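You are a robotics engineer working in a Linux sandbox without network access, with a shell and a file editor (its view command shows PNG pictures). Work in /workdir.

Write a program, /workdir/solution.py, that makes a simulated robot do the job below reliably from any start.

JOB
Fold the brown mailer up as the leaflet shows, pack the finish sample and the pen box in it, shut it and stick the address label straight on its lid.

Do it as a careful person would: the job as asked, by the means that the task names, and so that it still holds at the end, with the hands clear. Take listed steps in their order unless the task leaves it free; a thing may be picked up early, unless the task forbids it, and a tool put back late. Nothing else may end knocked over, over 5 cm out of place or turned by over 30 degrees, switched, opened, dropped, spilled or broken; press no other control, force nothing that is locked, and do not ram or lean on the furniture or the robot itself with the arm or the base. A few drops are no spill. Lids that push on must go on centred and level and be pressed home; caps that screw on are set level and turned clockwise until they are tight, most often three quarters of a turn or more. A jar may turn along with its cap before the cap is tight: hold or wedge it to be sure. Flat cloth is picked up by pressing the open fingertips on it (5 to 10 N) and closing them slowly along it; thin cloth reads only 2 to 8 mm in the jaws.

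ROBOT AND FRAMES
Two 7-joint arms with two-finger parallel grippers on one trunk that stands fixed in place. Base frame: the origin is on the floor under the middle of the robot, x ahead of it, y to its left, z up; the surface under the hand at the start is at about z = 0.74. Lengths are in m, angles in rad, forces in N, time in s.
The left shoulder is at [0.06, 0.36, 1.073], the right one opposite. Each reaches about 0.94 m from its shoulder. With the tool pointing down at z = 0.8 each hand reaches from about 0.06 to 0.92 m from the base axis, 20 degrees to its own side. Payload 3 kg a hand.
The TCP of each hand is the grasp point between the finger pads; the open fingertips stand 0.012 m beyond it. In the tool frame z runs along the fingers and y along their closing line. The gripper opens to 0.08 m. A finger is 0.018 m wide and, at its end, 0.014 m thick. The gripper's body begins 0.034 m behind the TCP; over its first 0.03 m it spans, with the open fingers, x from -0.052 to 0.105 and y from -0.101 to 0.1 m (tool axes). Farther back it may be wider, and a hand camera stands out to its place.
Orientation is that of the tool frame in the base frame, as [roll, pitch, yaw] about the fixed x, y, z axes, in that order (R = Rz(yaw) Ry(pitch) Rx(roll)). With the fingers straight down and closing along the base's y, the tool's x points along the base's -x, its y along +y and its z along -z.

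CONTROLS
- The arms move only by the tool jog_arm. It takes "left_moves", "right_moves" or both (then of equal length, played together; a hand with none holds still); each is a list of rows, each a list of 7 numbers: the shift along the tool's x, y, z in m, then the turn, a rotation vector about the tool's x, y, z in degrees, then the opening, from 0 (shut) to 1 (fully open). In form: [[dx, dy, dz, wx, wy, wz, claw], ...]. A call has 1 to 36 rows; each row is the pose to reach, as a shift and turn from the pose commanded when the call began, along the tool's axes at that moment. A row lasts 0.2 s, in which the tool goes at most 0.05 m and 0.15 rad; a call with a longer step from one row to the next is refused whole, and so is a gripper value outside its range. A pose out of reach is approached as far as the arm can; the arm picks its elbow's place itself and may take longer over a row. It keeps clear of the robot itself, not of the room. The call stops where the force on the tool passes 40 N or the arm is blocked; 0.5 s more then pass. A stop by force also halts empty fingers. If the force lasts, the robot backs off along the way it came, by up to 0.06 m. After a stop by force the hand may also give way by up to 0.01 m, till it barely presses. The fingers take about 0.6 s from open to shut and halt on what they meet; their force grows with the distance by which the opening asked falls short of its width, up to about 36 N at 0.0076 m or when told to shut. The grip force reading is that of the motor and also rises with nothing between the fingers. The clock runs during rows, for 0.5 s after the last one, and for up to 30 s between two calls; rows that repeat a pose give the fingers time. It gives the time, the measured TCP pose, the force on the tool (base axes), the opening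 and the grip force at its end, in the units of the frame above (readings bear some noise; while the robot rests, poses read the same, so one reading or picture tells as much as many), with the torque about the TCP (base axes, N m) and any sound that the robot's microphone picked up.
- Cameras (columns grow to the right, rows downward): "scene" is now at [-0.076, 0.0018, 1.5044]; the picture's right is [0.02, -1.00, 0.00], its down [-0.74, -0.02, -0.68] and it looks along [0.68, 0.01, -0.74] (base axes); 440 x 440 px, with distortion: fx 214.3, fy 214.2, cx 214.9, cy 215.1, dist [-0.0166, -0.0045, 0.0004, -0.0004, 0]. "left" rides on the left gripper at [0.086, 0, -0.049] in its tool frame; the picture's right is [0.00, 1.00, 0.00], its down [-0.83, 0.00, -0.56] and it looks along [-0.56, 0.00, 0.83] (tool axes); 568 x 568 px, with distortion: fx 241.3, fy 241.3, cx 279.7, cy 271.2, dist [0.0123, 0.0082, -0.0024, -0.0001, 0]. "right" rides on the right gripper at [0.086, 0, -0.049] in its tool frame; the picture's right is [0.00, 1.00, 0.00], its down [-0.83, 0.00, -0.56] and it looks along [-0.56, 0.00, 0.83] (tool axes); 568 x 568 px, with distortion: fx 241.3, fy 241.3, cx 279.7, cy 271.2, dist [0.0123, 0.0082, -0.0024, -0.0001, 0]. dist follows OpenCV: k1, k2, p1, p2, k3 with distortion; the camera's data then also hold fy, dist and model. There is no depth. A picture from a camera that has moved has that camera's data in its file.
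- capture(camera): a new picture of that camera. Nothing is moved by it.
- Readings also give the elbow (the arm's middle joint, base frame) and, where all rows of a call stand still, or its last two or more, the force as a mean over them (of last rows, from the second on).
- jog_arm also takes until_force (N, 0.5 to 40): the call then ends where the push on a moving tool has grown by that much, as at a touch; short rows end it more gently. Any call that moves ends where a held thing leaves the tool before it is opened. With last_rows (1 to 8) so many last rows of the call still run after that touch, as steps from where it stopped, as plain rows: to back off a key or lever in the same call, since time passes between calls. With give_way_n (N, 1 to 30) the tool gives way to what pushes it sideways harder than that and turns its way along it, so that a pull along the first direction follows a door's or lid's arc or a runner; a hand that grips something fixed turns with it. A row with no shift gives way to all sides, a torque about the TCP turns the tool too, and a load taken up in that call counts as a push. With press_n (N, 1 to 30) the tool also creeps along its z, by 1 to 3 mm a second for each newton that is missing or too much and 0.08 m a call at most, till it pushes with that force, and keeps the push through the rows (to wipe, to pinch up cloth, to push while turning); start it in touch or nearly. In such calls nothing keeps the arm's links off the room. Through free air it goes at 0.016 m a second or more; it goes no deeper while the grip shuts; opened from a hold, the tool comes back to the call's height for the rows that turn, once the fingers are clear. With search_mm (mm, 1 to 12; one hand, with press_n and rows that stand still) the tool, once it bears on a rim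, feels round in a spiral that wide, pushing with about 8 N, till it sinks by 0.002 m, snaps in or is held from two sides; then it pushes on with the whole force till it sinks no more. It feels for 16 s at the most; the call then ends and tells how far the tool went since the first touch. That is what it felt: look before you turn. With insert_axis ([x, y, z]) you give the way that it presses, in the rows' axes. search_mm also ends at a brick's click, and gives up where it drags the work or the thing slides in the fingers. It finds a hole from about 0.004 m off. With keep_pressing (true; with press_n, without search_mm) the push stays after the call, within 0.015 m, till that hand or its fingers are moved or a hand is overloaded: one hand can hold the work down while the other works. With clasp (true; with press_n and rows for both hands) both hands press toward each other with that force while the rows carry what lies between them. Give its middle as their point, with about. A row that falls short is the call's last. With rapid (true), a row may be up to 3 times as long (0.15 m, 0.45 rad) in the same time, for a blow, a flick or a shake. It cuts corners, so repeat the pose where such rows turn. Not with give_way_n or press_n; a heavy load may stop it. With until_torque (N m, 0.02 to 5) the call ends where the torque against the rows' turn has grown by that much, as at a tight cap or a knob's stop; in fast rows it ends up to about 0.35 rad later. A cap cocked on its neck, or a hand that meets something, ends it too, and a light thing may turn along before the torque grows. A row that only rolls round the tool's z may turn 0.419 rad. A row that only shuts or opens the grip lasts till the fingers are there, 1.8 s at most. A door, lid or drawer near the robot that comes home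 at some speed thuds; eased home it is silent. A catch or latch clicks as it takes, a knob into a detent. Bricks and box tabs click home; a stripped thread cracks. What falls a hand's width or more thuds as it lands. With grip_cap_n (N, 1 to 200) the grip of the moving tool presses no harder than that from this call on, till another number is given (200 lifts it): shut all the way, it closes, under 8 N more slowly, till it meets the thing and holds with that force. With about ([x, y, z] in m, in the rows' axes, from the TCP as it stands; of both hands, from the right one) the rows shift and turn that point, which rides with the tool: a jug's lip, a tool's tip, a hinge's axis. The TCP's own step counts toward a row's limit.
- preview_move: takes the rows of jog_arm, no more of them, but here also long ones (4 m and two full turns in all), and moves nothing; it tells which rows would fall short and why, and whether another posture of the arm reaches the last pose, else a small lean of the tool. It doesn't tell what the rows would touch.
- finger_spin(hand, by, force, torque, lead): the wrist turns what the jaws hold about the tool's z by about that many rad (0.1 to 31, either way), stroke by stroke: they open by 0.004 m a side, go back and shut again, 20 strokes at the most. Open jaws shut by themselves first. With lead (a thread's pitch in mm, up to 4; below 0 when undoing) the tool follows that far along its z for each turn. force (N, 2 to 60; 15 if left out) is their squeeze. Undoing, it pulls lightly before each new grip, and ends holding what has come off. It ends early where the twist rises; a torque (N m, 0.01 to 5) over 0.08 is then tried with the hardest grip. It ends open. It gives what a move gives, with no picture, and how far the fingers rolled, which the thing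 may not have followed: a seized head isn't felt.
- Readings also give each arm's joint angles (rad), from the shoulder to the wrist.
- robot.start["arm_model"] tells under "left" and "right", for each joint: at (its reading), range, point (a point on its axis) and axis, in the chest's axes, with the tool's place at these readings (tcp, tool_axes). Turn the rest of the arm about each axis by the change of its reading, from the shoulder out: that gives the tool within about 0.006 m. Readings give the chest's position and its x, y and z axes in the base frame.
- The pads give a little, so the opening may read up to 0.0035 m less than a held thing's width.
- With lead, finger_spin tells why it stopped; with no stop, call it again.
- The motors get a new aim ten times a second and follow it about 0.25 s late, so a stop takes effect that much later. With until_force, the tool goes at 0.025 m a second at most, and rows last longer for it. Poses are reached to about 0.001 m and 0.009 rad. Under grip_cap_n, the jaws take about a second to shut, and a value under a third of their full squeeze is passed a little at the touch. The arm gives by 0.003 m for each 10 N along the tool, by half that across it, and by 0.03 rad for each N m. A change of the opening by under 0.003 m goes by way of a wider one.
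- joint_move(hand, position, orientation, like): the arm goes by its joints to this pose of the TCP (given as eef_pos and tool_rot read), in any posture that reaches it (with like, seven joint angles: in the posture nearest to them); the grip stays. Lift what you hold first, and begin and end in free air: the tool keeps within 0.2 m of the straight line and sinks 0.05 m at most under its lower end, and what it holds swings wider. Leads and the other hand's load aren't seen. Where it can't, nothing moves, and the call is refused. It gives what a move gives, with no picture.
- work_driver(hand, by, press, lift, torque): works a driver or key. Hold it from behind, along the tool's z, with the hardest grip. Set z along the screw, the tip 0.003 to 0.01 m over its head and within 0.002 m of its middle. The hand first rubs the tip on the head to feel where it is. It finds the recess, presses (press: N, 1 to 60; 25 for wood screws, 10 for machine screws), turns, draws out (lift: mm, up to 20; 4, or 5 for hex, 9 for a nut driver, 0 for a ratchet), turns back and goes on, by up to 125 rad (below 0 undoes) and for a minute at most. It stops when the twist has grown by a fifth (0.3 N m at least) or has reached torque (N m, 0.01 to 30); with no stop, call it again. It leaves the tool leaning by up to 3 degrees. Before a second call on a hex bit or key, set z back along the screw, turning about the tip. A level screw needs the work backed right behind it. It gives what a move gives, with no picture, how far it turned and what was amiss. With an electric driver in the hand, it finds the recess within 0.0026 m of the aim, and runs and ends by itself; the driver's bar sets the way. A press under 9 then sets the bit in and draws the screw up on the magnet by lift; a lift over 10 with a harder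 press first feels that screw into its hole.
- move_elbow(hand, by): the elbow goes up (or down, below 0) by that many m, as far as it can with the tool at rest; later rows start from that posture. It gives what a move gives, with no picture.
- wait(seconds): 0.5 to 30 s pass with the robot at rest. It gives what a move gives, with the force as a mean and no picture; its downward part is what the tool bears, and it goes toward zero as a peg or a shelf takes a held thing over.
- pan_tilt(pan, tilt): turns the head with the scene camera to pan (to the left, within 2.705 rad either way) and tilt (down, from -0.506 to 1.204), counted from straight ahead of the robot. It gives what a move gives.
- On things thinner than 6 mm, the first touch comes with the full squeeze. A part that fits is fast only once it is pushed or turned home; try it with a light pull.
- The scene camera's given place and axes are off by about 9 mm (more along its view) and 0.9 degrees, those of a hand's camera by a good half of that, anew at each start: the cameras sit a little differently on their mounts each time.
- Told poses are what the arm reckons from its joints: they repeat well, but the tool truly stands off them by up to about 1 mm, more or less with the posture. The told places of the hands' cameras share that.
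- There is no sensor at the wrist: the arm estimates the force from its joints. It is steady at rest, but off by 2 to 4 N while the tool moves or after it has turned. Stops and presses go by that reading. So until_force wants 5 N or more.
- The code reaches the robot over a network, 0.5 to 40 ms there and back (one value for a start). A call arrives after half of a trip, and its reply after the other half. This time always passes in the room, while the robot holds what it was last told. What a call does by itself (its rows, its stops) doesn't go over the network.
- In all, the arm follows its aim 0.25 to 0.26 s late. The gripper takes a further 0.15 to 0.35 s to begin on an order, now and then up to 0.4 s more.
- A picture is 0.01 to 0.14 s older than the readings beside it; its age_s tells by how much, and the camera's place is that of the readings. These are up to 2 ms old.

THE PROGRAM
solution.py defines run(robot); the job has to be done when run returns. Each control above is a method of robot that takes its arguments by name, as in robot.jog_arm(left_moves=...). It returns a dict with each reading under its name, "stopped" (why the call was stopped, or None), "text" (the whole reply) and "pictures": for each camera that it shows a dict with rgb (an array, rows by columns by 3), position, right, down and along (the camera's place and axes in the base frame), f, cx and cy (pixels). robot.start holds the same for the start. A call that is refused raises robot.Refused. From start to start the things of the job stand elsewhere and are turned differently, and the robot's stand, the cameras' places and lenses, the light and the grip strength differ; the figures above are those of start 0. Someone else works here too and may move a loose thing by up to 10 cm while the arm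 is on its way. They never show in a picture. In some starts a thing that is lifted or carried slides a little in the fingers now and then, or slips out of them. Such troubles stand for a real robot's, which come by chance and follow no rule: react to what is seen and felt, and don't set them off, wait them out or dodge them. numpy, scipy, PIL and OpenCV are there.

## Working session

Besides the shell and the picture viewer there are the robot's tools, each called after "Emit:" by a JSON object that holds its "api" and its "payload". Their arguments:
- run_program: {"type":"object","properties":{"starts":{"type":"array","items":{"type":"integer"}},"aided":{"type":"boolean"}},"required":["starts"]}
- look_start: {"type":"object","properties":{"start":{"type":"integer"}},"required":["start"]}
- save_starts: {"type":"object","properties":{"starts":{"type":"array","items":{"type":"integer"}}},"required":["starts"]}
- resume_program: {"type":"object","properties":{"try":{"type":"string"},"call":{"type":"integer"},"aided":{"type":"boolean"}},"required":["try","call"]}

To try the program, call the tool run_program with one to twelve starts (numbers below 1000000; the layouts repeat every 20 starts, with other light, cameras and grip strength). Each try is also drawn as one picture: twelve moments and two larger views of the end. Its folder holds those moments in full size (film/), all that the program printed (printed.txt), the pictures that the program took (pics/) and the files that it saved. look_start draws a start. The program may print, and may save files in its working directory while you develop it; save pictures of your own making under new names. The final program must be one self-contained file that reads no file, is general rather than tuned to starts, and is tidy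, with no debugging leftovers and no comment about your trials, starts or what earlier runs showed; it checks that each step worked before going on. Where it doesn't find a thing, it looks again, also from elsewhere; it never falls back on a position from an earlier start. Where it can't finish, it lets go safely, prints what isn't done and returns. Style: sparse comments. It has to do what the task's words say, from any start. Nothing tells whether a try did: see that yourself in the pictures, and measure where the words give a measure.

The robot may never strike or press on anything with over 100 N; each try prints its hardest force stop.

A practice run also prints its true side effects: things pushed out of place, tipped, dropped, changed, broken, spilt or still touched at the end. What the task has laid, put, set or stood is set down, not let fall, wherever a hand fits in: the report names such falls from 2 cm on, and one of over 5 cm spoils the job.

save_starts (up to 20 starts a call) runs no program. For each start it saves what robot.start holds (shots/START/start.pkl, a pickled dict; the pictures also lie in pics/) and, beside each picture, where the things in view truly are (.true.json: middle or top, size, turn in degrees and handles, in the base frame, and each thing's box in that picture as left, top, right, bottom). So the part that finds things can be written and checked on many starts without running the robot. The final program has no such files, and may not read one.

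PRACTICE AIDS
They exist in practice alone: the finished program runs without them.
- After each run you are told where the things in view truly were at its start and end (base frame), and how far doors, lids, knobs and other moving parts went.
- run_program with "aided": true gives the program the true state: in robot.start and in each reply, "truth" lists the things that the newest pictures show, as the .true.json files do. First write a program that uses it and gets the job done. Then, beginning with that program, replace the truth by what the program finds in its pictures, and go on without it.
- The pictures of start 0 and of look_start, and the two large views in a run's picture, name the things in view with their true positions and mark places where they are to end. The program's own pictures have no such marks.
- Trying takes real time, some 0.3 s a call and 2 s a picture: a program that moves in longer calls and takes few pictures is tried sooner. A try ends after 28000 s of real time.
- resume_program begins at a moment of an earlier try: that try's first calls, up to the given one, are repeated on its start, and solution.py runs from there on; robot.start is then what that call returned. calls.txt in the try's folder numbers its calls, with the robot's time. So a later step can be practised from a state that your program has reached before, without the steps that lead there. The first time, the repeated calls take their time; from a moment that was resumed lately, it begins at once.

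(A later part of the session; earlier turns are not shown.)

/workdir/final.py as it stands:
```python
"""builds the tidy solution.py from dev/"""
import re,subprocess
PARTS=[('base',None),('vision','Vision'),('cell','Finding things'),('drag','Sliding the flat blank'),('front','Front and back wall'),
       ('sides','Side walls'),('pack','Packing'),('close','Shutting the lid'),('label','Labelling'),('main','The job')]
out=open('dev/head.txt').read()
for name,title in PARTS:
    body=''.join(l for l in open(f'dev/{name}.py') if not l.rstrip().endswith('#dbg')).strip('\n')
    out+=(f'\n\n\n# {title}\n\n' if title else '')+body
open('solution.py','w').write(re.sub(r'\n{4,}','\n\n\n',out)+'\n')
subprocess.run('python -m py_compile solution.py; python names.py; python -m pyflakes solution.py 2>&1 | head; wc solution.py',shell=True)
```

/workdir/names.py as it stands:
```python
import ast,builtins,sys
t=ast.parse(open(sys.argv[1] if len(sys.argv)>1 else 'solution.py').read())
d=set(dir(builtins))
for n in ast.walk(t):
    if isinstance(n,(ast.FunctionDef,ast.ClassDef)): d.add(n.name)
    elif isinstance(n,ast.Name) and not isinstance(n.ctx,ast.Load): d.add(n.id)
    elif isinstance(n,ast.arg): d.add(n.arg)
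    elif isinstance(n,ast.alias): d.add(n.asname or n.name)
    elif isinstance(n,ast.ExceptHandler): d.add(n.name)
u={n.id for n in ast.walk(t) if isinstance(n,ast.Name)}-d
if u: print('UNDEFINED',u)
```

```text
truly, at the end (base frame, m): brown mailer middle [0.466, 0.091, 0.741], turned -88.0 degrees; address label middle [0.469, 0.072, 0.8], turned -88.0 degrees; label feeder middle [0.414, -0.356, 0.777], turned -89.0 degrees; brown mailer left wall top middle [0.462, 0.171, 0.801], turned to 89.3 degrees (shut 90.0, open 0.0); brown mailer left outer wall middle [0.462, 0.175, 0.771], turned to 89.5 degrees (shut 90.0, open 0.0); brown mailer left inner wall middle [0.462, 0.168, 0.772], turned to 90.0 degrees (shut 90.0, open 0.0); brown mailer left lid wing middle [0.464, 0.158, 0.777], turned to 103.3 degrees (shut 90.0, open 0.0); brown mailer left front ear middle [0.43, 0.17, 0.772], turned to 89.4 degrees (shut 90.0, open 0.0); brown mailer lid middle [0.467, 0.091, 0.798], turned to 92.1 degrees (shut 90.0, open 0.0); brown mailer back wall middle [0.517, 0.093, 0.771], turned to 90.6 degrees (shut 90.0, open 0.0); leaflet middle [0.8, -0.098, 0.873], turned -91.0 degrees; sealed lacquer tin middle [0.855, -0.53, 0.778], turned -62.0 degrees; brown mailer tuck flap middle [0.417, 0.089, 0.77], turned to 87.2 degrees (shut 90.0, open 0.0); brown mailer front wall middle [0.411, 0.089, 0.77], turned to 83.6 degrees (shut 90.0, open 0.0); painted swatch middle [0.865, 0.52, 0.749], turned -109.0 degrees; brown mailer right wall top middle [0.469, 0.011, 0.801], turned to 89.8 degrees (shut 90.0, open 0.0)
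truly, parts that move: brown mailer right lid wing turns from 90 (shut) to 0 (open) degrees: 0 at the start, -0.7 to 172 on the way, 103.2 at the end; brown mailer lid turns from 90 (shut) to 0 (open) degrees: -0 at the start, -1.8 to 92.1 on the way, 92.1 at the end; brown mailer tuck flap turns from 90 (shut) to 0 (open) degrees: -0 at the start, -29.7 to 115.7 on the way, 87.2 at the end; brown mailer right back ear turns from 90 (shut) to 0 (open) degrees: 0 at the start, -7.7 to 172 on the way, 89.7 at the end; brown mailer back wall turns from 90 (shut) to 0 (open) degrees: -0 at the start, -3 to 96.2 on the way, 90.6 at the end; brown mailer left lid wing turns from 90 (shut) to 0 (open) degrees: 0 at the start, 0 to 172 on the way, 103.3 at the end; brown mailer right outer wall turns from 90 (shut) to 0 (open) degrees: -0 at the start, -2.3 to 90.7 on the way, 89.5 at the end; brown mailer left back ear turns from 90 (shut) to 0 (open) degrees: 0 at the start, -0.9 to 172 on the way, 89.5 at the end

start 5126: the program ran to its end; ended at 603 s after 374 calls; force stops 0; side effects: none; picture: runs/113_start5126/film.png
truly, at the start (base frame, m): brown mailer middle [0.382, -0.158, 0.741], turned -93.0 degrees; finish sample middle [0.531, 0.253, 0.748], turned -62.0 degrees; brown mailer inside top [0.386, -0.158, 0.743], turned -93.0 degrees; pen box middle [0.521, 0.059, 0.748], turned -102.0 degrees; address label middle [0.568, -0.471, 0.815], turned -55.0 degrees; brown mailer right back ear middle [0.457, -0.264, 0.741], turned to 0.0 degrees (shut 90.0, open 0.0); brown mailer right wall top middle [0.376, -0.304, 0.741], turned to -0.0 degrees (shut 90.0, open 0.0); brown mailer right outer wall middle [0.377, -0.271, 0.741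], turned to -0.0 degrees (shut 90.0, open 0.0); brown mailer right inner wall middle [0.374, -0.336, 0.741], turned to -0.0 degrees (shut 90.0, open 0.0); brown mailer right lid wing middle [0.539, -0.259, 0.741], turned to 0.0 degrees (shut 90.0, open 0.0); brown mailer back wall middle [0.464, -0.162, 0.741], turned to -0.0 degrees (shut 90.0, open 0.0); brown mailer lid middle [0.543, -0.165, 0.741], turned to -0.0 degrees (shut 90.0, open 0.0); brown mailer right front ear middle [0.298, -0.257, 0.741], turned to -0.0 degrees (shut 90.0, open 0.0); label feeder middle [0.604, -0.446, 0.777], turned -55.0 degrees; brown mailer front wall middle [0.302, -0.154, 0.741], turned to 0.0 degrees (shut 90.0, open 0.0); brown mailer tuck flap middle [0.618, -0.169, 0.741], turned to -0.0 degrees (shut 90.0, open 0.0)
truly, at the end (base frame, m): brown mailer middle [0.455, 0.125, 0.741], turned -88.0 degrees; address label middle [0.458, 0.104, 0.8], turned -87.0 degrees; label feeder middle [0.604, -0.446, 0.777], turned -55.0 degrees; brown mailer left wall top middle [0.452, 0.205, 0.801], turned to 88.7 degrees (shut 90.0, open 0.0); brown mailer left outer wall middle [0.452, 0.208, 0.771], turned to 89.5 degrees (shut 90.0, open 0.0); brown mailer left lid wing middle [0.455, 0.192, 0.777], turned to 103.1 degrees (shut 90.0, open 0.0); brown mailer left inner wall middle [0.452, 0.201, 0.772], turned to 90.6 degrees (shut 90.0, open 0.0); brown mailer left front ear middle [0.42, 0.204, 0.772], turned to 89.5 degrees (shut 90.0, open 0.0); brown mailer lid middle [0.457, 0.125, 0.798], turned to 92.3 degrees (shut 90.0, open 0.0); brown mailer back wall middle [0.507, 0.127, 0.771], turned to 90.3 degrees (shut 90.0, open 0.0); painted swatch middle [0.865, 0.37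, 0.749], turned -109.0 degrees; brown mailer tuck flap middle [0.407, 0.123, 0.77], turned to 86.9 degrees (shut 90.0, open 0.0); brown mailer front wall middle [0.401, 0.123, 0.77], turned to 83.7 degrees (shut 90.0, open 0.0); leaflet middle [0.778, -0.068, 0.873], turned -88.0 degrees; brown mailer right wall top middle [0.458, 0.045, 0.801], turned to 90.4 degrees (shut 90.0, open 0.0); brown mailer right lid wing middle [0.46, 0.056, 0.777], turned to 99.1 degrees (shut 90.0, open 0.0)
truly, parts that move: brown mailer right back ear turns from 90 (shut) to 0 (open) degrees: 0 at the start, -7.6 to 172 on the way, 89.9 at the end; brown mailer right wall top turns from 90 (shut) to 0 (open) degrees: -0 at the start, -0.4 to 96.5 on the way, 90.4 at the end; brown mailer right outer wall turns from 90 (shut) to 0 (open) degrees: -0 at the start, -3.1 to 90.6 on the way, 89.5 at the end; brown mailer right inner wall turns from 90 (shut) to 0 (open) degrees: -0 at the start, -0 to 109.4 on the way, 88.9 at the end; brown mailer right lid wing turns from 90 (shut) to 0 (open) degrees: 0 at the start, 0 to 172 on the way, 99.1 at the end; brown mailer back wall turns from 90 (shut) to 0 (open) degrees: -0 at the start, -3.8 to 96.4 on the way, 90.3 at the end; brown mailer lid turns from 90 (shut) to 0 (open) degrees: -0 at the start, -2.5 to 92.3 on the way, 92.3 at the end; brown mailer right front ear turns from 90 (shut) to 0 (open) degrees: -0 at the start, -0.2 to 172 on the way, 89.8 at the end

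start 5147: the program ran to its end; ended at 617 s after 383 calls; force stops 0; side effects: none; picture: runs/113_start5147/film.png
truly, at the start (base frame, m): brown mailer middle [0.432, -0.128, 0.741], turned -109.0 degrees; finish sample middle [0.466, 0.269, 0.748], turned -96.0 degrees; brown mailer inside top [0.435, -0.13, 0.743], turned -109.0 degrees; pen box middle [0.683, 0.149, 0.748], turned 141.0 degrees; address label middle [0.609, -0.352, 0.815], turned -118.0 degrees; brown mailer right wall top middle [0.385, -0.267, 0.741], turned to -0.0 degrees (shut 90.0, open 0.0); brown mailer right back ear middle [0.474, -0.251, 0.741], turned to 0.0 degrees (shut 90.0, open 0.0); brown mailer right inner wall middle [0.375, -0.297, 0.741], turned to -0.0 degrees (shut 90.0, open 0.0); brown mailer right outer wall middle [0.395, -0.236, 0.741], turned to -0.0 degrees (shut 90.0, open 0.0); brown mailer right lid wing middle [0.554, -0.269, 0.741], turned to 0.0 degrees (shut 90.0, open 0.0); brown mailer right front ear middle [0.323, -0.2, 0.741], turned to -0.0 degrees (shut 90.0, open 0.0); brown mailer back wall middle [0.508, -0.154, 0.741], turned to -0.0 degrees (shut 90.0, open 0.0); brown mailer left inner wall middle [0.489, 0.04, 0.741], turned to -0.0 degrees (shut 90.0, open 0.0); label feeder middle [0.647, -0.373, 0.777], turned -118.0 degrees; brown mailer lid middle [0.584, -0.18, 0.741], turned to -0.0 degrees (shut 90.0, open 0.0); brown mailer left wall top middle [0.478, 0.01, 0.741], turned to -0.0 degrees (shut 90.0, open 0.0)
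truly, at the end (base frame, m): brown mailer middle [0.487, 0.095, 0.741], turned -89.0 degrees; address label middle [0.489, 0.075, 0.8], turned -88.0 degrees; label feeder middle [0.647, -0.373, 0.777], turned -118.0 degrees; brown mailer left wall top middle [0.485, 0.175, 0.801], turned to 89.3 degrees (shut 90.0, open 0.0); brown mailer left outer wall middle [0.485, 0.179, 0.771], turned to 89.5 degrees (shut 90.0, open 0.0); brown mailer left inner wall middle [0.485, 0.171, 0.772], turned to 90.0 degrees (shut 90.0, open 0.0); brown mailer left lid wing middle [0.488, 0.162, 0.777], turned to 103.2 degrees (shut 90.0, open 0.0); brown mailer left front ear middle [0.453, 0.175, 0.772], turned to 89.4 degrees (shut 90.0, open 0.0); brown mailer lid middle [0.488, 0.095, 0.798], turned to 92.3 degrees (shut 90.0, open 0.0); brown mailer back wall middle [0.538, 0.096, 0.771], turned to 90.4 degrees (shut 90.0, open 0.0); brown mailer tuck flap middle [0.438, 0.094, 0.77], turned to 87.0 degrees (shut 90.0, open 0.0); brown mailer front wall middle [0.432, 0.094, 0.77], turned to 83.7 degrees (shut 90.0, open 0.0); brown mailer right wall top middle [0.488, 0.015, 0.801], turned to 90.1 degrees (shut 90.0, open 0.0); brown mailer right lid wing middle [0.49, 0.028, 0.777], turned to 103.2 degrees (shut 90.0, open 0.0); painted swatch middle [0.915, 0.42, 0.749], turned -109.0 degrees; brown mailer right inner wall middle [0.488, 0.019, 0.772], turned to 89.2 degrees (shut 90.0, open 0.0)
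truly, parts that move: brown mailer right wall top turns from 90 (shut) to 0 (open) degrees: -0 at the start, -0.3 to 98.2 on the way, 90.1 at the end; brown mailer right back ear turns from 90 (shut) to 0 (open) degrees: 0 at the start, -7.6 to 172 on the way, 89.9 at the end; brown mailer right inner wall turns from 90 (shut) to 0 (open) degrees: -0 at the start, -0 to 110.9 on the way, 89.2 at the end; brown mailer right outer wall turns from 90 (shut) to 0 (open) degrees: -0 at the start, -2.6 to 90.7 on the way, 89.5 at the end; brown mailer right lid wing turns from 90 (shut) to 0 (open) degrees: 0 at the start, -0.2 to 172 on the way, 103.2 at the end; brown mailer right front ear turns from 90 (shut) to 0 (open) degrees: -0 at the start, -0.2 to 172 on the way, 89.9 at the end; brown mailer back wall turns from 90 (shut) to 0 (open) degrees: -0 at the start, -3.1 to 95.7 on the way, 90.4 at the end; brown mailer left inner wall turns from 90 (shut) to 0 (open) degrees: -0 at the start, -0 to 121.9 on the way, 90 at the end

start 5168: the program ran to its end; ended at 583 s after 371 calls; force stops 0; side effects: none; picture: runs/113_start5168/film.png
truly, at the start (base frame, m): brown mailer middle [0.437, 0.114, 0.741], turned -88.0 degrees; finish sample middle [0.316, 0.323, 0.748], turned -167.0 degrees; brown mailer inside top [0.441, 0.114, 0.743], turned -88.0 degrees; pen box middle [0.512, 0.422, 0.748], turned 5.0 degrees; address label middle [0.455, -0.362, 0.815], turned -57.0 degrees; leaflet middle [0.79, -0.057, 0.873], turned -98.0 degrees; brown mailer left inner wall middle [0.431, 0.292, 0.741], turned to -0.0 degrees (shut 90.0, open 0.0); brown mailer left lid wing middle [0.595, 0.212, 0.741], turned to 0.0 degrees (shut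 90.0, open 0.0); brown mailer left back ear middle [0.513, 0.219, 0.741], turned to 0.0 degrees (shut 90.0, open 0.0); brown mailer left wall top middle [0.432, 0.26, 0.741], turned to -0.0 degrees (shut 90.0, open 0.0); brown mailer left outer wall middle [0.433, 0.227, 0.741], turned to -0.0 degrees (shut 90.0, open 0.0); brown mailer right lid wing middle [0.6, 0.025, 0.741], turned to 0.0 degrees (shut 90.0, open 0.0); brown mailer lid middle [0.597, 0.119, 0.741], turned to -0.0 degrees (shut 90.0, open 0.0); label feeder middle [0.491, -0.338, 0.777], turned -57.0 degrees; brown mailer back wall middle [0.518, 0.116, 0.741], turned to -0.0 degrees (shut 90.0, open 0.0); brown mailer left front ear middle [0.354, 0.214, 0.741], turned to -0.0 degrees (shut 90.0, open 0.0)
truly, at the end (base frame, m): brown mailer middle [0.459, 0.122, 0.741], turned -87.0 degrees; address label middle [0.462, 0.104, 0.8], turned -87.0 degrees; label feeder middle [0.491, -0.338, 0.777], turned -57.0 degrees; brown mailer left wall top middle [0.456, 0.202, 0.801], turned to 88.3 degrees (shut 90.0, open 0.0); brown mailer left outer wall middle [0.455, 0.206, 0.771], turned to 89.5 degrees (shut 90.0, open 0.0); brown mailer left lid wing middle [0.459, 0.189, 0.777], turned to 103.2 degrees (shut 90.0, open 0.0); brown mailer left inner wall middle [0.456, 0.198, 0.772], turned to 91.0 degrees (shut 90.0, open 0.0); brown mailer left front ear middle [0.423, 0.201, 0.772], turned to 89.5 degrees (shut 90.0, open 0.0); brown mailer lid middle [0.461, 0.122, 0.798], turned to 92.8 degrees (shut 90.0, open 0.0); brown mailer back wall middle [0.511, 0.124, 0.771], turned to 89.8 degrees (shut 90.0, open 0.0); brown mailer tuck flap middle [0.411, 0.12, 0.77], turned to 86.4 degrees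 (shut 90.0, open 0.0); brown mailer front wall middle [0.404, 0.12, 0.77], turned to 83.6 degrees (shut 90.0, open 0.0); sealed lacquer tin middle [0.855, -0.53, 0.778], turned -62.0 degrees; brown mailer right wall top middle [0.463, 0.042, 0.801], turned to 90.0 degrees (shut 90.0, open 0.0); leaflet middle [0.79, -0.057, 0.873], turned -98.0 degrees; brown mailer right lid wing middle [0.465, 0.052, 0.777], turned to 93.6 degrees (shut 90.0, open 0.0)
truly, parts that move: brown mailer left inner wall turns from 90 (shut) to 0 (open) degrees: -0 at the start, -0 to 121.9 on the way, 91 at the end; brown mailer left lid wing turns from 90 (shut) to 0 (open) degrees: 0 at the start, -0.3 to 172 on the way, 103.2 at the end; brown mailer left back ear turns from 90 (shut) to 0 (open) degrees: 0 at the start, -1.1 to 172 on the way, 89.5 at the end; brown mailer left wall top turns from 90 (shut) to 0 (open) degrees: -0 at the start, -0.3 to 90 on the way, 88.3 at the end; brown mailer left outer wall turns from 90 (shut) to 0 (open) degrees: -0 at the start, -0.4 to 90.5 on the way, 89.5 at the end; brown mailer right lid wing turns from 90 (shut) to 0 (open) degrees: 0 at the start, -0.3 to 172 on the way, 93.6 at the end; brown mailer lid turns from 90 (shut) to 0 (open) degrees: -0 at the start, -2.1 to 92.9 on the way, 92.8 at the end; brown mailer back wall turns from 90 (shut) to 0 (open) degrees: -0 at the start, -3.2 to 96.4 on the way, 89.8 at the end

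start 5189: the program ran to its end; ended at 683 s after 430 calls; force stops 0; side effects: none; picture: runs/113_start5189/film.png
truly, at the start (base frame, m): brown mailer middle [0.397, 0.09, 0.741], turned -114.0 degrees; finish sample middle [0.614, 0.373, 0.748], turned -55.0 degrees; brown mailer inside top [0.4, 0.088, 0.743], turned -114.0 degrees; pen box middle [0.607, 0.213, 0.748], turned 121.0 degrees; address label middle [0.404, -0.329, 0.815], turned -65.0 degrees; brown mailer left inner wall middle [0.468, 0.253, 0.741], turned to -0.0 degrees (shut 90.0, open 0.0); brown mailer left wall top middle [0.455, 0.224, 0.741], turned to -0.0 degrees (shut 90.0, open 0.0); brown mailer left outer wall middle [0.442, 0.194, 0.741], turned to -0.0 degrees (shut 90.0, open 0.0); brown mailer left front ear middle [0.365, 0.216, 0.741], turned to -0.0 degrees (shut 90.0, open 0.0); brown mailer left back ear middle [0.511, 0.152, 0.741], turned to 0.0 degrees (shut 90.0, open 0.0); brown mailer right lid wing middle [0.507, -0.06, 0.741], turned to 0.0 degrees (shut 90.0, open 0.0); brown mailer right back ear middle [0.429, -0.036, 0.741], turned to 0.0 degrees (shut 90.0, open 0.0); label feeder middle [0.443, -0.311, 0.777], turned -65.0 degrees; brown mailer lid middle [0.544, 0.026, 0.741], turned to -0.0 degrees (shut 90.0, open 0.0); brown mailer tuck flap middle [0.613, -0.005, 0.741], turned to -0.0 degrees (shut 90.0, open 0.0); brown mailer left lid wing middle [0.581, 0.111, 0.741], turned to 0.0 degrees (shut 90.0, open 0.0)
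truly, at the end (base frame, m): brown mailer middle [0.486, 0.089, 0.741], turned -89.0 degrees; address label middle [0.487, 0.067, 0.8], turned -89.0 degrees; label feeder middle [0.443, -0.311, 0.777], turned -65.0 degrees; brown mailer left wall top middle [0.485, 0.169, 0.801], turned to 89.8 degrees (shut 90.0, open 0.0); brown mailer left outer wall middle [0.485, 0.172, 0.771], turned to 89.5 degrees (shut 90.0, open 0.0); brown mailer left inner wall middle [0.485, 0.165, 0.772], turned to 89.5 degrees (shut 90.0, open 0.0); brown mailer left lid wing middle [0.488, 0.156, 0.777], turned to 103.3 degrees (shut 90.0, open 0.0); brown mailer left front ear middle [0.453, 0.168, 0.772], turned to 89.4 degrees (shut 90.0, open 0.0); brown mailer lid middle [0.488, 0.089, 0.798], turned to 93.3 degrees (shut 90.0, open 0.0); brown mailer back wall middle [0.538, 0.089, 0.771], turned to 89.4 degrees (shut 90.0, open 0.0); brown mailer tuck flap middle [0.438, 0.088, 0.77], turned to 85.9 degrees (shut 90.0, open 0.0); brown mailer front wall middle [0.431, 0.088, 0.77], turned to 83.6 degrees (shut 90.0, open 0.0); leaflet middle [0.831, -0.095, 0.873], turned -104.0 degrees; brown mailer right wall top middle [0.487, 0.008, 0.801], turned to 89.8 degrees (shut 90.0, open 0.0); brown mailer right lid wing middle [0.49, 0.022, 0.777], turned to 103.2 degrees (shut 90.0, open 0.0); sealed lacquer tin middle [0.905, -0.53, 0.778], turned -62.0 degrees
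truly, parts that move: brown mailer left inner wall turns from 90 (shut) to 0 (open) degrees: -0 at the start, -0 to 123.3 on the way, 89.5 at the end; brown mailer left wall top turns from 90 (shut) to 0 (open) degrees: -0 at the start, -0 to 90.8 on the way, 89.8 at the end; brown mailer left outer wall turns from 90 (shut) to 0 (open) degrees: -0 at the start, -0 to 90.6 on the way, 89.5 at the end; brown mailer left front ear turns from 90 (shut) to 0 (open) degrees: -0 at the start, -0 to 172 on the way, 89.4 at the end; brown mailer left back ear turns from 90 (shut) to 0 (open) degrees: 0 at the start, -1.1 to 172 on the way, 89.5 at the end; brown mailer right lid wing turns from 90 (shut) to 0 (open) degrees: 0 at the start, -0.4 to 172 on the way, 103.2 at the end; brown mailer right back ear turns from 90 (shut) to 0 (open) degrees: 0 at the start, -7.8 to 172 on the way, 90 at the end; brown mailer lid turns from 90 (shut) to 0 (open) degrees: -0 at the start, -1.7 to 93.3 on the way, 93.3 at the end

start 5210: the program ran to its end; ended at 613 s after 380 calls; force stops 0; side effects: none; picture: runs/113_start5210/film.png
truly, at the start (base frame, m): brown mailer middle [0.44, -0.015, 0.741], turned -151.0 degrees; finish sample middle [0.387, 0.272, 0.748], turned 35.0 degrees; brown mailer inside top [0.442, -0.018, 0.743], turned -151.0 degrees; pen box middle [0.57, 0.247, 0.748], turned 92.0 degrees; address label middle [0.471, -0.465, 0.815], turned -63.0 degrees; brown mailer tuck flap middle [0.555, -0.221, 0.741], turned to -0.0 degrees (shut 90.0, open 0.0); brown mailer lid middle [0.518, -0.155, 0.741], turned to -0.0 degrees (shut 90.0, open 0.0); brown mailer left lid wing middle [0.6, -0.11, 0.741], turned to 0.0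 degrees (shut 90.0, open 0.0); brown mailer right lid wing middle [0.436, -0.201, 0.741], turned to 0.0 degrees (shut 90.0, open 0.0); brown mailer back wall middle [0.479, -0.086, 0.741], turned to -0.0 degrees (shut 90.0, open 0.0); brown mailer left front ear middle [0.491, 0.104, 0.741], turned to -0.0 degrees (shut 90.0, open 0.0); brown mailer left inner wall middle [0.595, 0.071, 0.741], turned to -0.0 degrees (shut 90.0, open 0.0); brown mailer left back ear middle [0.568, -0.035, 0.741], turned to 0.0 degrees (shut 90.0, open 0.0); brown mailer right back ear middle [0.389, -0.134, 0.741], turned to 0.0 degrees (shut 90.0, open 0.0); label feeder middle [0.509, -0.445, 0.777], turned -63.0 degrees; leaflet middle [0.808, -0.1, 0.873], turned -90.0 degrees
truly, at the end (base frame, m): brown mailer middle [0.46, 0.115, 0.741], turned -87.0 degrees; address label middle [0.463, 0.095, 0.8], turned -88.0 degrees; label feeder middle [0.509, -0.445, 0.777], turned -63.0 degrees; brown mailer left wall top middle [0.456, 0.195, 0.801], turned to 88.7 degrees (shut 90.0, open 0.0); brown mailer left outer wall middle [0.456, 0.199, 0.771], turned to 89.5 degrees (shut 90.0, open 0.0); brown mailer left lid wing middle [0.459, 0.182, 0.777], turned to 103.2 degrees (shut 90.0, open 0.0); brown mailer left inner wall middle [0.456, 0.191, 0.772], turned to 90.6 degrees (shut 90.0, open 0.0); brown mailer left front ear middle [0.424, 0.193, 0.772], turned to 89.4 degrees (shut 90.0, open 0.0); brown mailer lid middle [0.462, 0.115, 0.798], turned to 92.4 degrees (shut 90.0, open 0.0); brown mailer back wall middle [0.512, 0.118, 0.771], turned to 90.3 degrees (shut 90.0, open 0.0); leaflet middle [0.808, -0.1, 0.873], turned -90.0 degrees; painted swatch middle [0.865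, 0.42, 0.749], turned -109.0 degrees; brown mailer tuck flap middle [0.412, 0.112, 0.77], turned to 86.9 degrees (shut 90.0, open 0.0); brown mailer front wall middle [0.406, 0.112, 0.77], turned to 83.6 degrees (shut 90.0, open 0.0); brown mailer right wall top middle [0.465, 0.035, 0.801], turned to 89.7 degrees (shut 90.0, open 0.0); brown mailer right lid wing middle [0.466, 0.045, 0.777], turned to 94.0 degrees (shut 90.0, open 0.0)
truly, parts that move: brown mailer tuck flap turns from 90 (shut) to 0 (open) degrees: -0 at the start, -30.4 to 115.7 on the way, 86.9 at the end; brown mailer lid turns from 90 (shut) to 0 (open) degrees: -0 at the start, -2.1 to 92.4 on the way, 92.4 at the end; brown mailer left lid wing turns from 90 (shut) to 0 (open) degrees: 0 at the start, -0.3 to 172 on the way, 103.2 at the end; brown mailer right lid wing turns from 90 (shut) to 0 (open) degrees: 0 at the start, -0.1 to 172 on the way, 94 at the end; brown mailer back wall turns from 90 (shut) to 0 (open) degrees: -0 at the start, -3 to 96.4 on the way, 90.3 at the end; brown mailer left front ear turns from 90 (shut) to 0 (open) degrees: -0 at the start, -0.1 to 172 on the way, 89.4 at the end; brown mailer left inner wall turns from 90 (shut) to 0 (open) degrees: -0 at the start, -0 to 122.2 on the way, 90.6 at the end; brown mailer left back ear turns from 90 (shut) to 0 (open) degrees: 0 at the start, -0.8 to 172 on the way, 89.5 at the end

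start 5231: the program ran to its end; ended at 660 s after 401 calls; force stops 0; side effects: none; picture: runs/113_start5231/film.png
truly, at the start (base frame, m): brown mailer middle [0.557, 0.035, 0.741], turned 114.0 degrees; finish sample middle [0.468, 0.354, 0.748], turned -18.0 degrees; brown mailer inside top [0.553, 0.034, 0.743], turned 114.0 degrees; pen box middle [0.67, 0.307, 0.748], turned 99.0 degrees; address label middle [0.379, -0.282, 0.815], turned -83.0 degrees; leaflet middle [0.858, -0.083, 0.873], turned -87.0 degrees; brown mailer left inner wall middle [0.629, -0.127, 0.741], turned to -0.0 degrees (shut 90.0, open 0.0); brown mailer left wall top middle [0.616, -0.098, 0.741], turned to -0.0 degrees (shut 90.0, open 0.0); brown mailer left outer wall middle [0.603, -0.068, 0.741], turned to -0.0 degrees (shut 90.0, open 0.0); brown mailer left front ear middle [0.671, -0.026, 0.741], turned to -0.0 degrees (shut 90.0, open 0.0); brown mailer left back ear middle [0.526, -0.091, 0.741], turned to 0.0 degrees (shut 90.0, open 0.0); brown mailer front wall middle [0.631, 0.068, 0.741], turned to 0.0 degrees (shut 90.0, open 0.0); brown mailer right inner wall middle [0.485, 0.198, 0.741], turned to -0.0 degrees (shut 90.0, open 0.0); brown mailer left lid wing middle [0.448, -0.116, 0.741], turned to 0.0 degrees (shut 90.0, open 0.0); brown mailer back wall middle [0.483, 0.002, 0.741], turned to -0.0 degrees (shut 90.0, open 0.0); brown mailer right wall top middle [0.498, 0.168, 0.741], turned to -0.0 degrees (shut 90.0, open 0.0)
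truly, at the end (base frame, m): brown mailer middle [0.486, 0.115, 0.741], turned -88.0 degrees; address label middle [0.487, 0.096, 0.8], turned -90.0 degrees; brown mailer left wall top middle [0.483, 0.195, 0.801], turned to 88.1 degrees (shut 90.0, open 0.0); label feeder middle [0.422, -0.276, 0.777], turned -83.0 degrees; brown mailer left outer wall middle [0.483, 0.198, 0.771], turned to 89.5 degrees (shut 90.0, open 0.0); brown mailer left lid wing middle [0.487, 0.182, 0.777], turned to 103.2 degrees (shut 90.0, open 0.0); brown mailer left inner wall middle [0.483, 0.191, 0.772], turned to 91.2 degrees (shut 90.0, open 0.0); brown mailer left front ear middle [0.451, 0.194, 0.772], turned to 89.4 degrees (shut 90.0, open 0.0); brown mailer lid middle [0.488, 0.115, 0.798], turned to 93.3 degrees (shut 90.0, open 0.0); brown mailer back wall middle [0.538, 0.116, 0.771], turned to 89.3 degrees (shut 90.0, open 0.0); brown mailer tuck flap middle [0.438, 0.113, 0.77], turned to 85.9 degrees (shut 90.0, open 0.0); brown mailer front wall middle [0.431, 0.113, 0.77], turned to 83.5 degrees (shut 90.0, open 0.0); brown mailer right wall top middle [0.489, 0.034, 0.801], turned to 89.8 degrees (shut 90.0, open 0.0); brown mailer right lid wing middle [0.491, 0.044, 0.777], turned to 93.5 degrees (shut 90.0, open 0.0); brown mailer right inner wall middle [0.488, 0.038, 0.772], turned to 89.5 degrees (shut 90.0, open 0.0); brown mailer right outer wall middle [0.489, 0.031, 0.771], turned to 89.5 degrees (shut 90.0, open 0.0)
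truly, parts that move: brown mailer left inner wall turns from 90 (shut) to 0 (open) degrees: -0 at the start, -0 to 121.4 on the way, 91.2 at the end; brown mailer left wall top turns from 90 (shut) to 0 (open) degrees: -0 at the start, -0.2 to 89.2 on the way, 88.1 at the end; brown mailer left outer wall turns from 90 (shut) to 0 (open) degrees: -0 at the start, -0.4 to 90.6 on the way, 89.5 at the end; brown mailer left front ear turns from 90 (shut) to 0 (open) degrees: -0 at the start, -0.1 to 172 on the way, 89.4 at the end; brown mailer left back ear turns from 90 (shut) to 0 (open) degrees: 0 at the start, -1.1 to 172 on the way, 89.5 at the end; brown mailer front wall turns from 90 (shut) to 0 (open) degrees: 0 at the start, 0 to 121.4 on the way, 83.5 at the end; brown mailer right inner wall turns from 90 (shut) to 0 (open) degrees: -0 at the start, -0 to 108 on the way, 89.5 at the end; brown mailer left lid wing turns from 90 (shut) to 0 (open) degrees: 0 at the start, 0 to 172 on the way, 103.2 at the end
```

```bash
cd /workdir && ./sm 113 2>&1 | tail -40; python final.py; python unused.py; wc -l solution.py
```

```text
113_start5004 contents 0.21 0.40 label 0.99 [20.2 2.4 0. ] 0.8
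113_start5020 contents 0.20 0.41 label 0.99 [20.7 -1.1 0. ] -2.1
untwist right [-0.145, 0.922, 1.164, 2.374, -1.674, 1.045, 0.66] [-1.628, 0.112, 1.651, 2.189, -0.13
113_start5041 contents 0.21 0.42 label 0.99 [20.3 1.2 0. ] -1.5
113_start5062 contents 0.20 0.42 label 0.99 [22.3 1.8 0. ] 0.1
STOP 87.6 stopped in row 5 (right hand): the force on the tool passed its limit at 40 N (the reading
STOP 493.1 stopped in row 4 (right hand): the held thing left the tool; the commanded pose is now th
113_start5083 contents 0.20 0.42 label 0.98 [20.8 4.5 0. ] -1.4
STOP 123.0 stopped in row 13 (left hand): the force on the tool passed its limit at 40 N (the readin
STOP 555.2 stopped in row 8 (right hand): the held thing left the tool; the commanded pose is now th
113_start5105 contents 0.20 0.42 label 0.99 [20.1 3.3 0. ] -0.4
113_start5126 contents 0.22 0.39 label 0.99 [22.5 2.2 0. ] 0.9
STOP 492.9 stopped in row 4 (right hand): the held thing left the tool; the commanded pose is now th
113_start5147 contents 0.21 0.48 label 0.99 [22.8 3. 0. ] 0.5
untwist left [0.696, 0.572, -0.841, 2.169, 0.684, 0.688, 0.946] [0.981, -0.012, -0.979, 2.189, -0.01
untwist left [0.824, 0.665, -0.984, 2.15, 0.833, 0.771, 0.855] [1.328, -0.033, -1.323, 2.189, -0.044
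113_start5168 contents 0.21 0.42 label 0.99 [20.4 2.2 0. ] 0.2
untwist left [-2.335, -0.869, 2.133, 1.991, 0.991, 0.876, -0.759] [-1.522, -0.117, 1.499, 2.187, 0.1
STOP 467.6 stopped in row 2 (right hand): the held thing left the tool; the commanded pose is now th
113_start5189 contents 0.20 0.43 label 0.78 [23.9 -1.6 0. ] 0.2
STOP 45.4 stopped in row 9 (left hand): the held thing left the tool; the commanded pose is now the 
STOP 396.0 stopped in row 6 (left hand): the held thing left the tool; the commanded pose is now the
STOP 446.1 stopped in row 2 (left hand): the held thing left the tool; the commanded pose is now the
113_start5210 contents 0.21 0.40 label 0.99 [23.2 2.3 0. ] -0.9
untwist left [-0.209, 0.082, 0.817, 2.986, 0.424, 0.267, 0.452] [-0.483, -0.009, 0.482, 2.189, 0.007
113_start5231 contents 0.20 0.43 label 0.99 [19.9 2.1 0. ] -1.9
python3.13: No module named pyflakes
 1555  8730 65987 solution.py
twice []
unused ['run'] ['run'] {'dark'}
102 comments ["            print('Not done: %s (%s).' % (', '.join(name for name, _ in JOB[done:]), trouble))", "    print('Done: the mailer is folded, packed, shut and labelled.')"]
1555 solution.py
```

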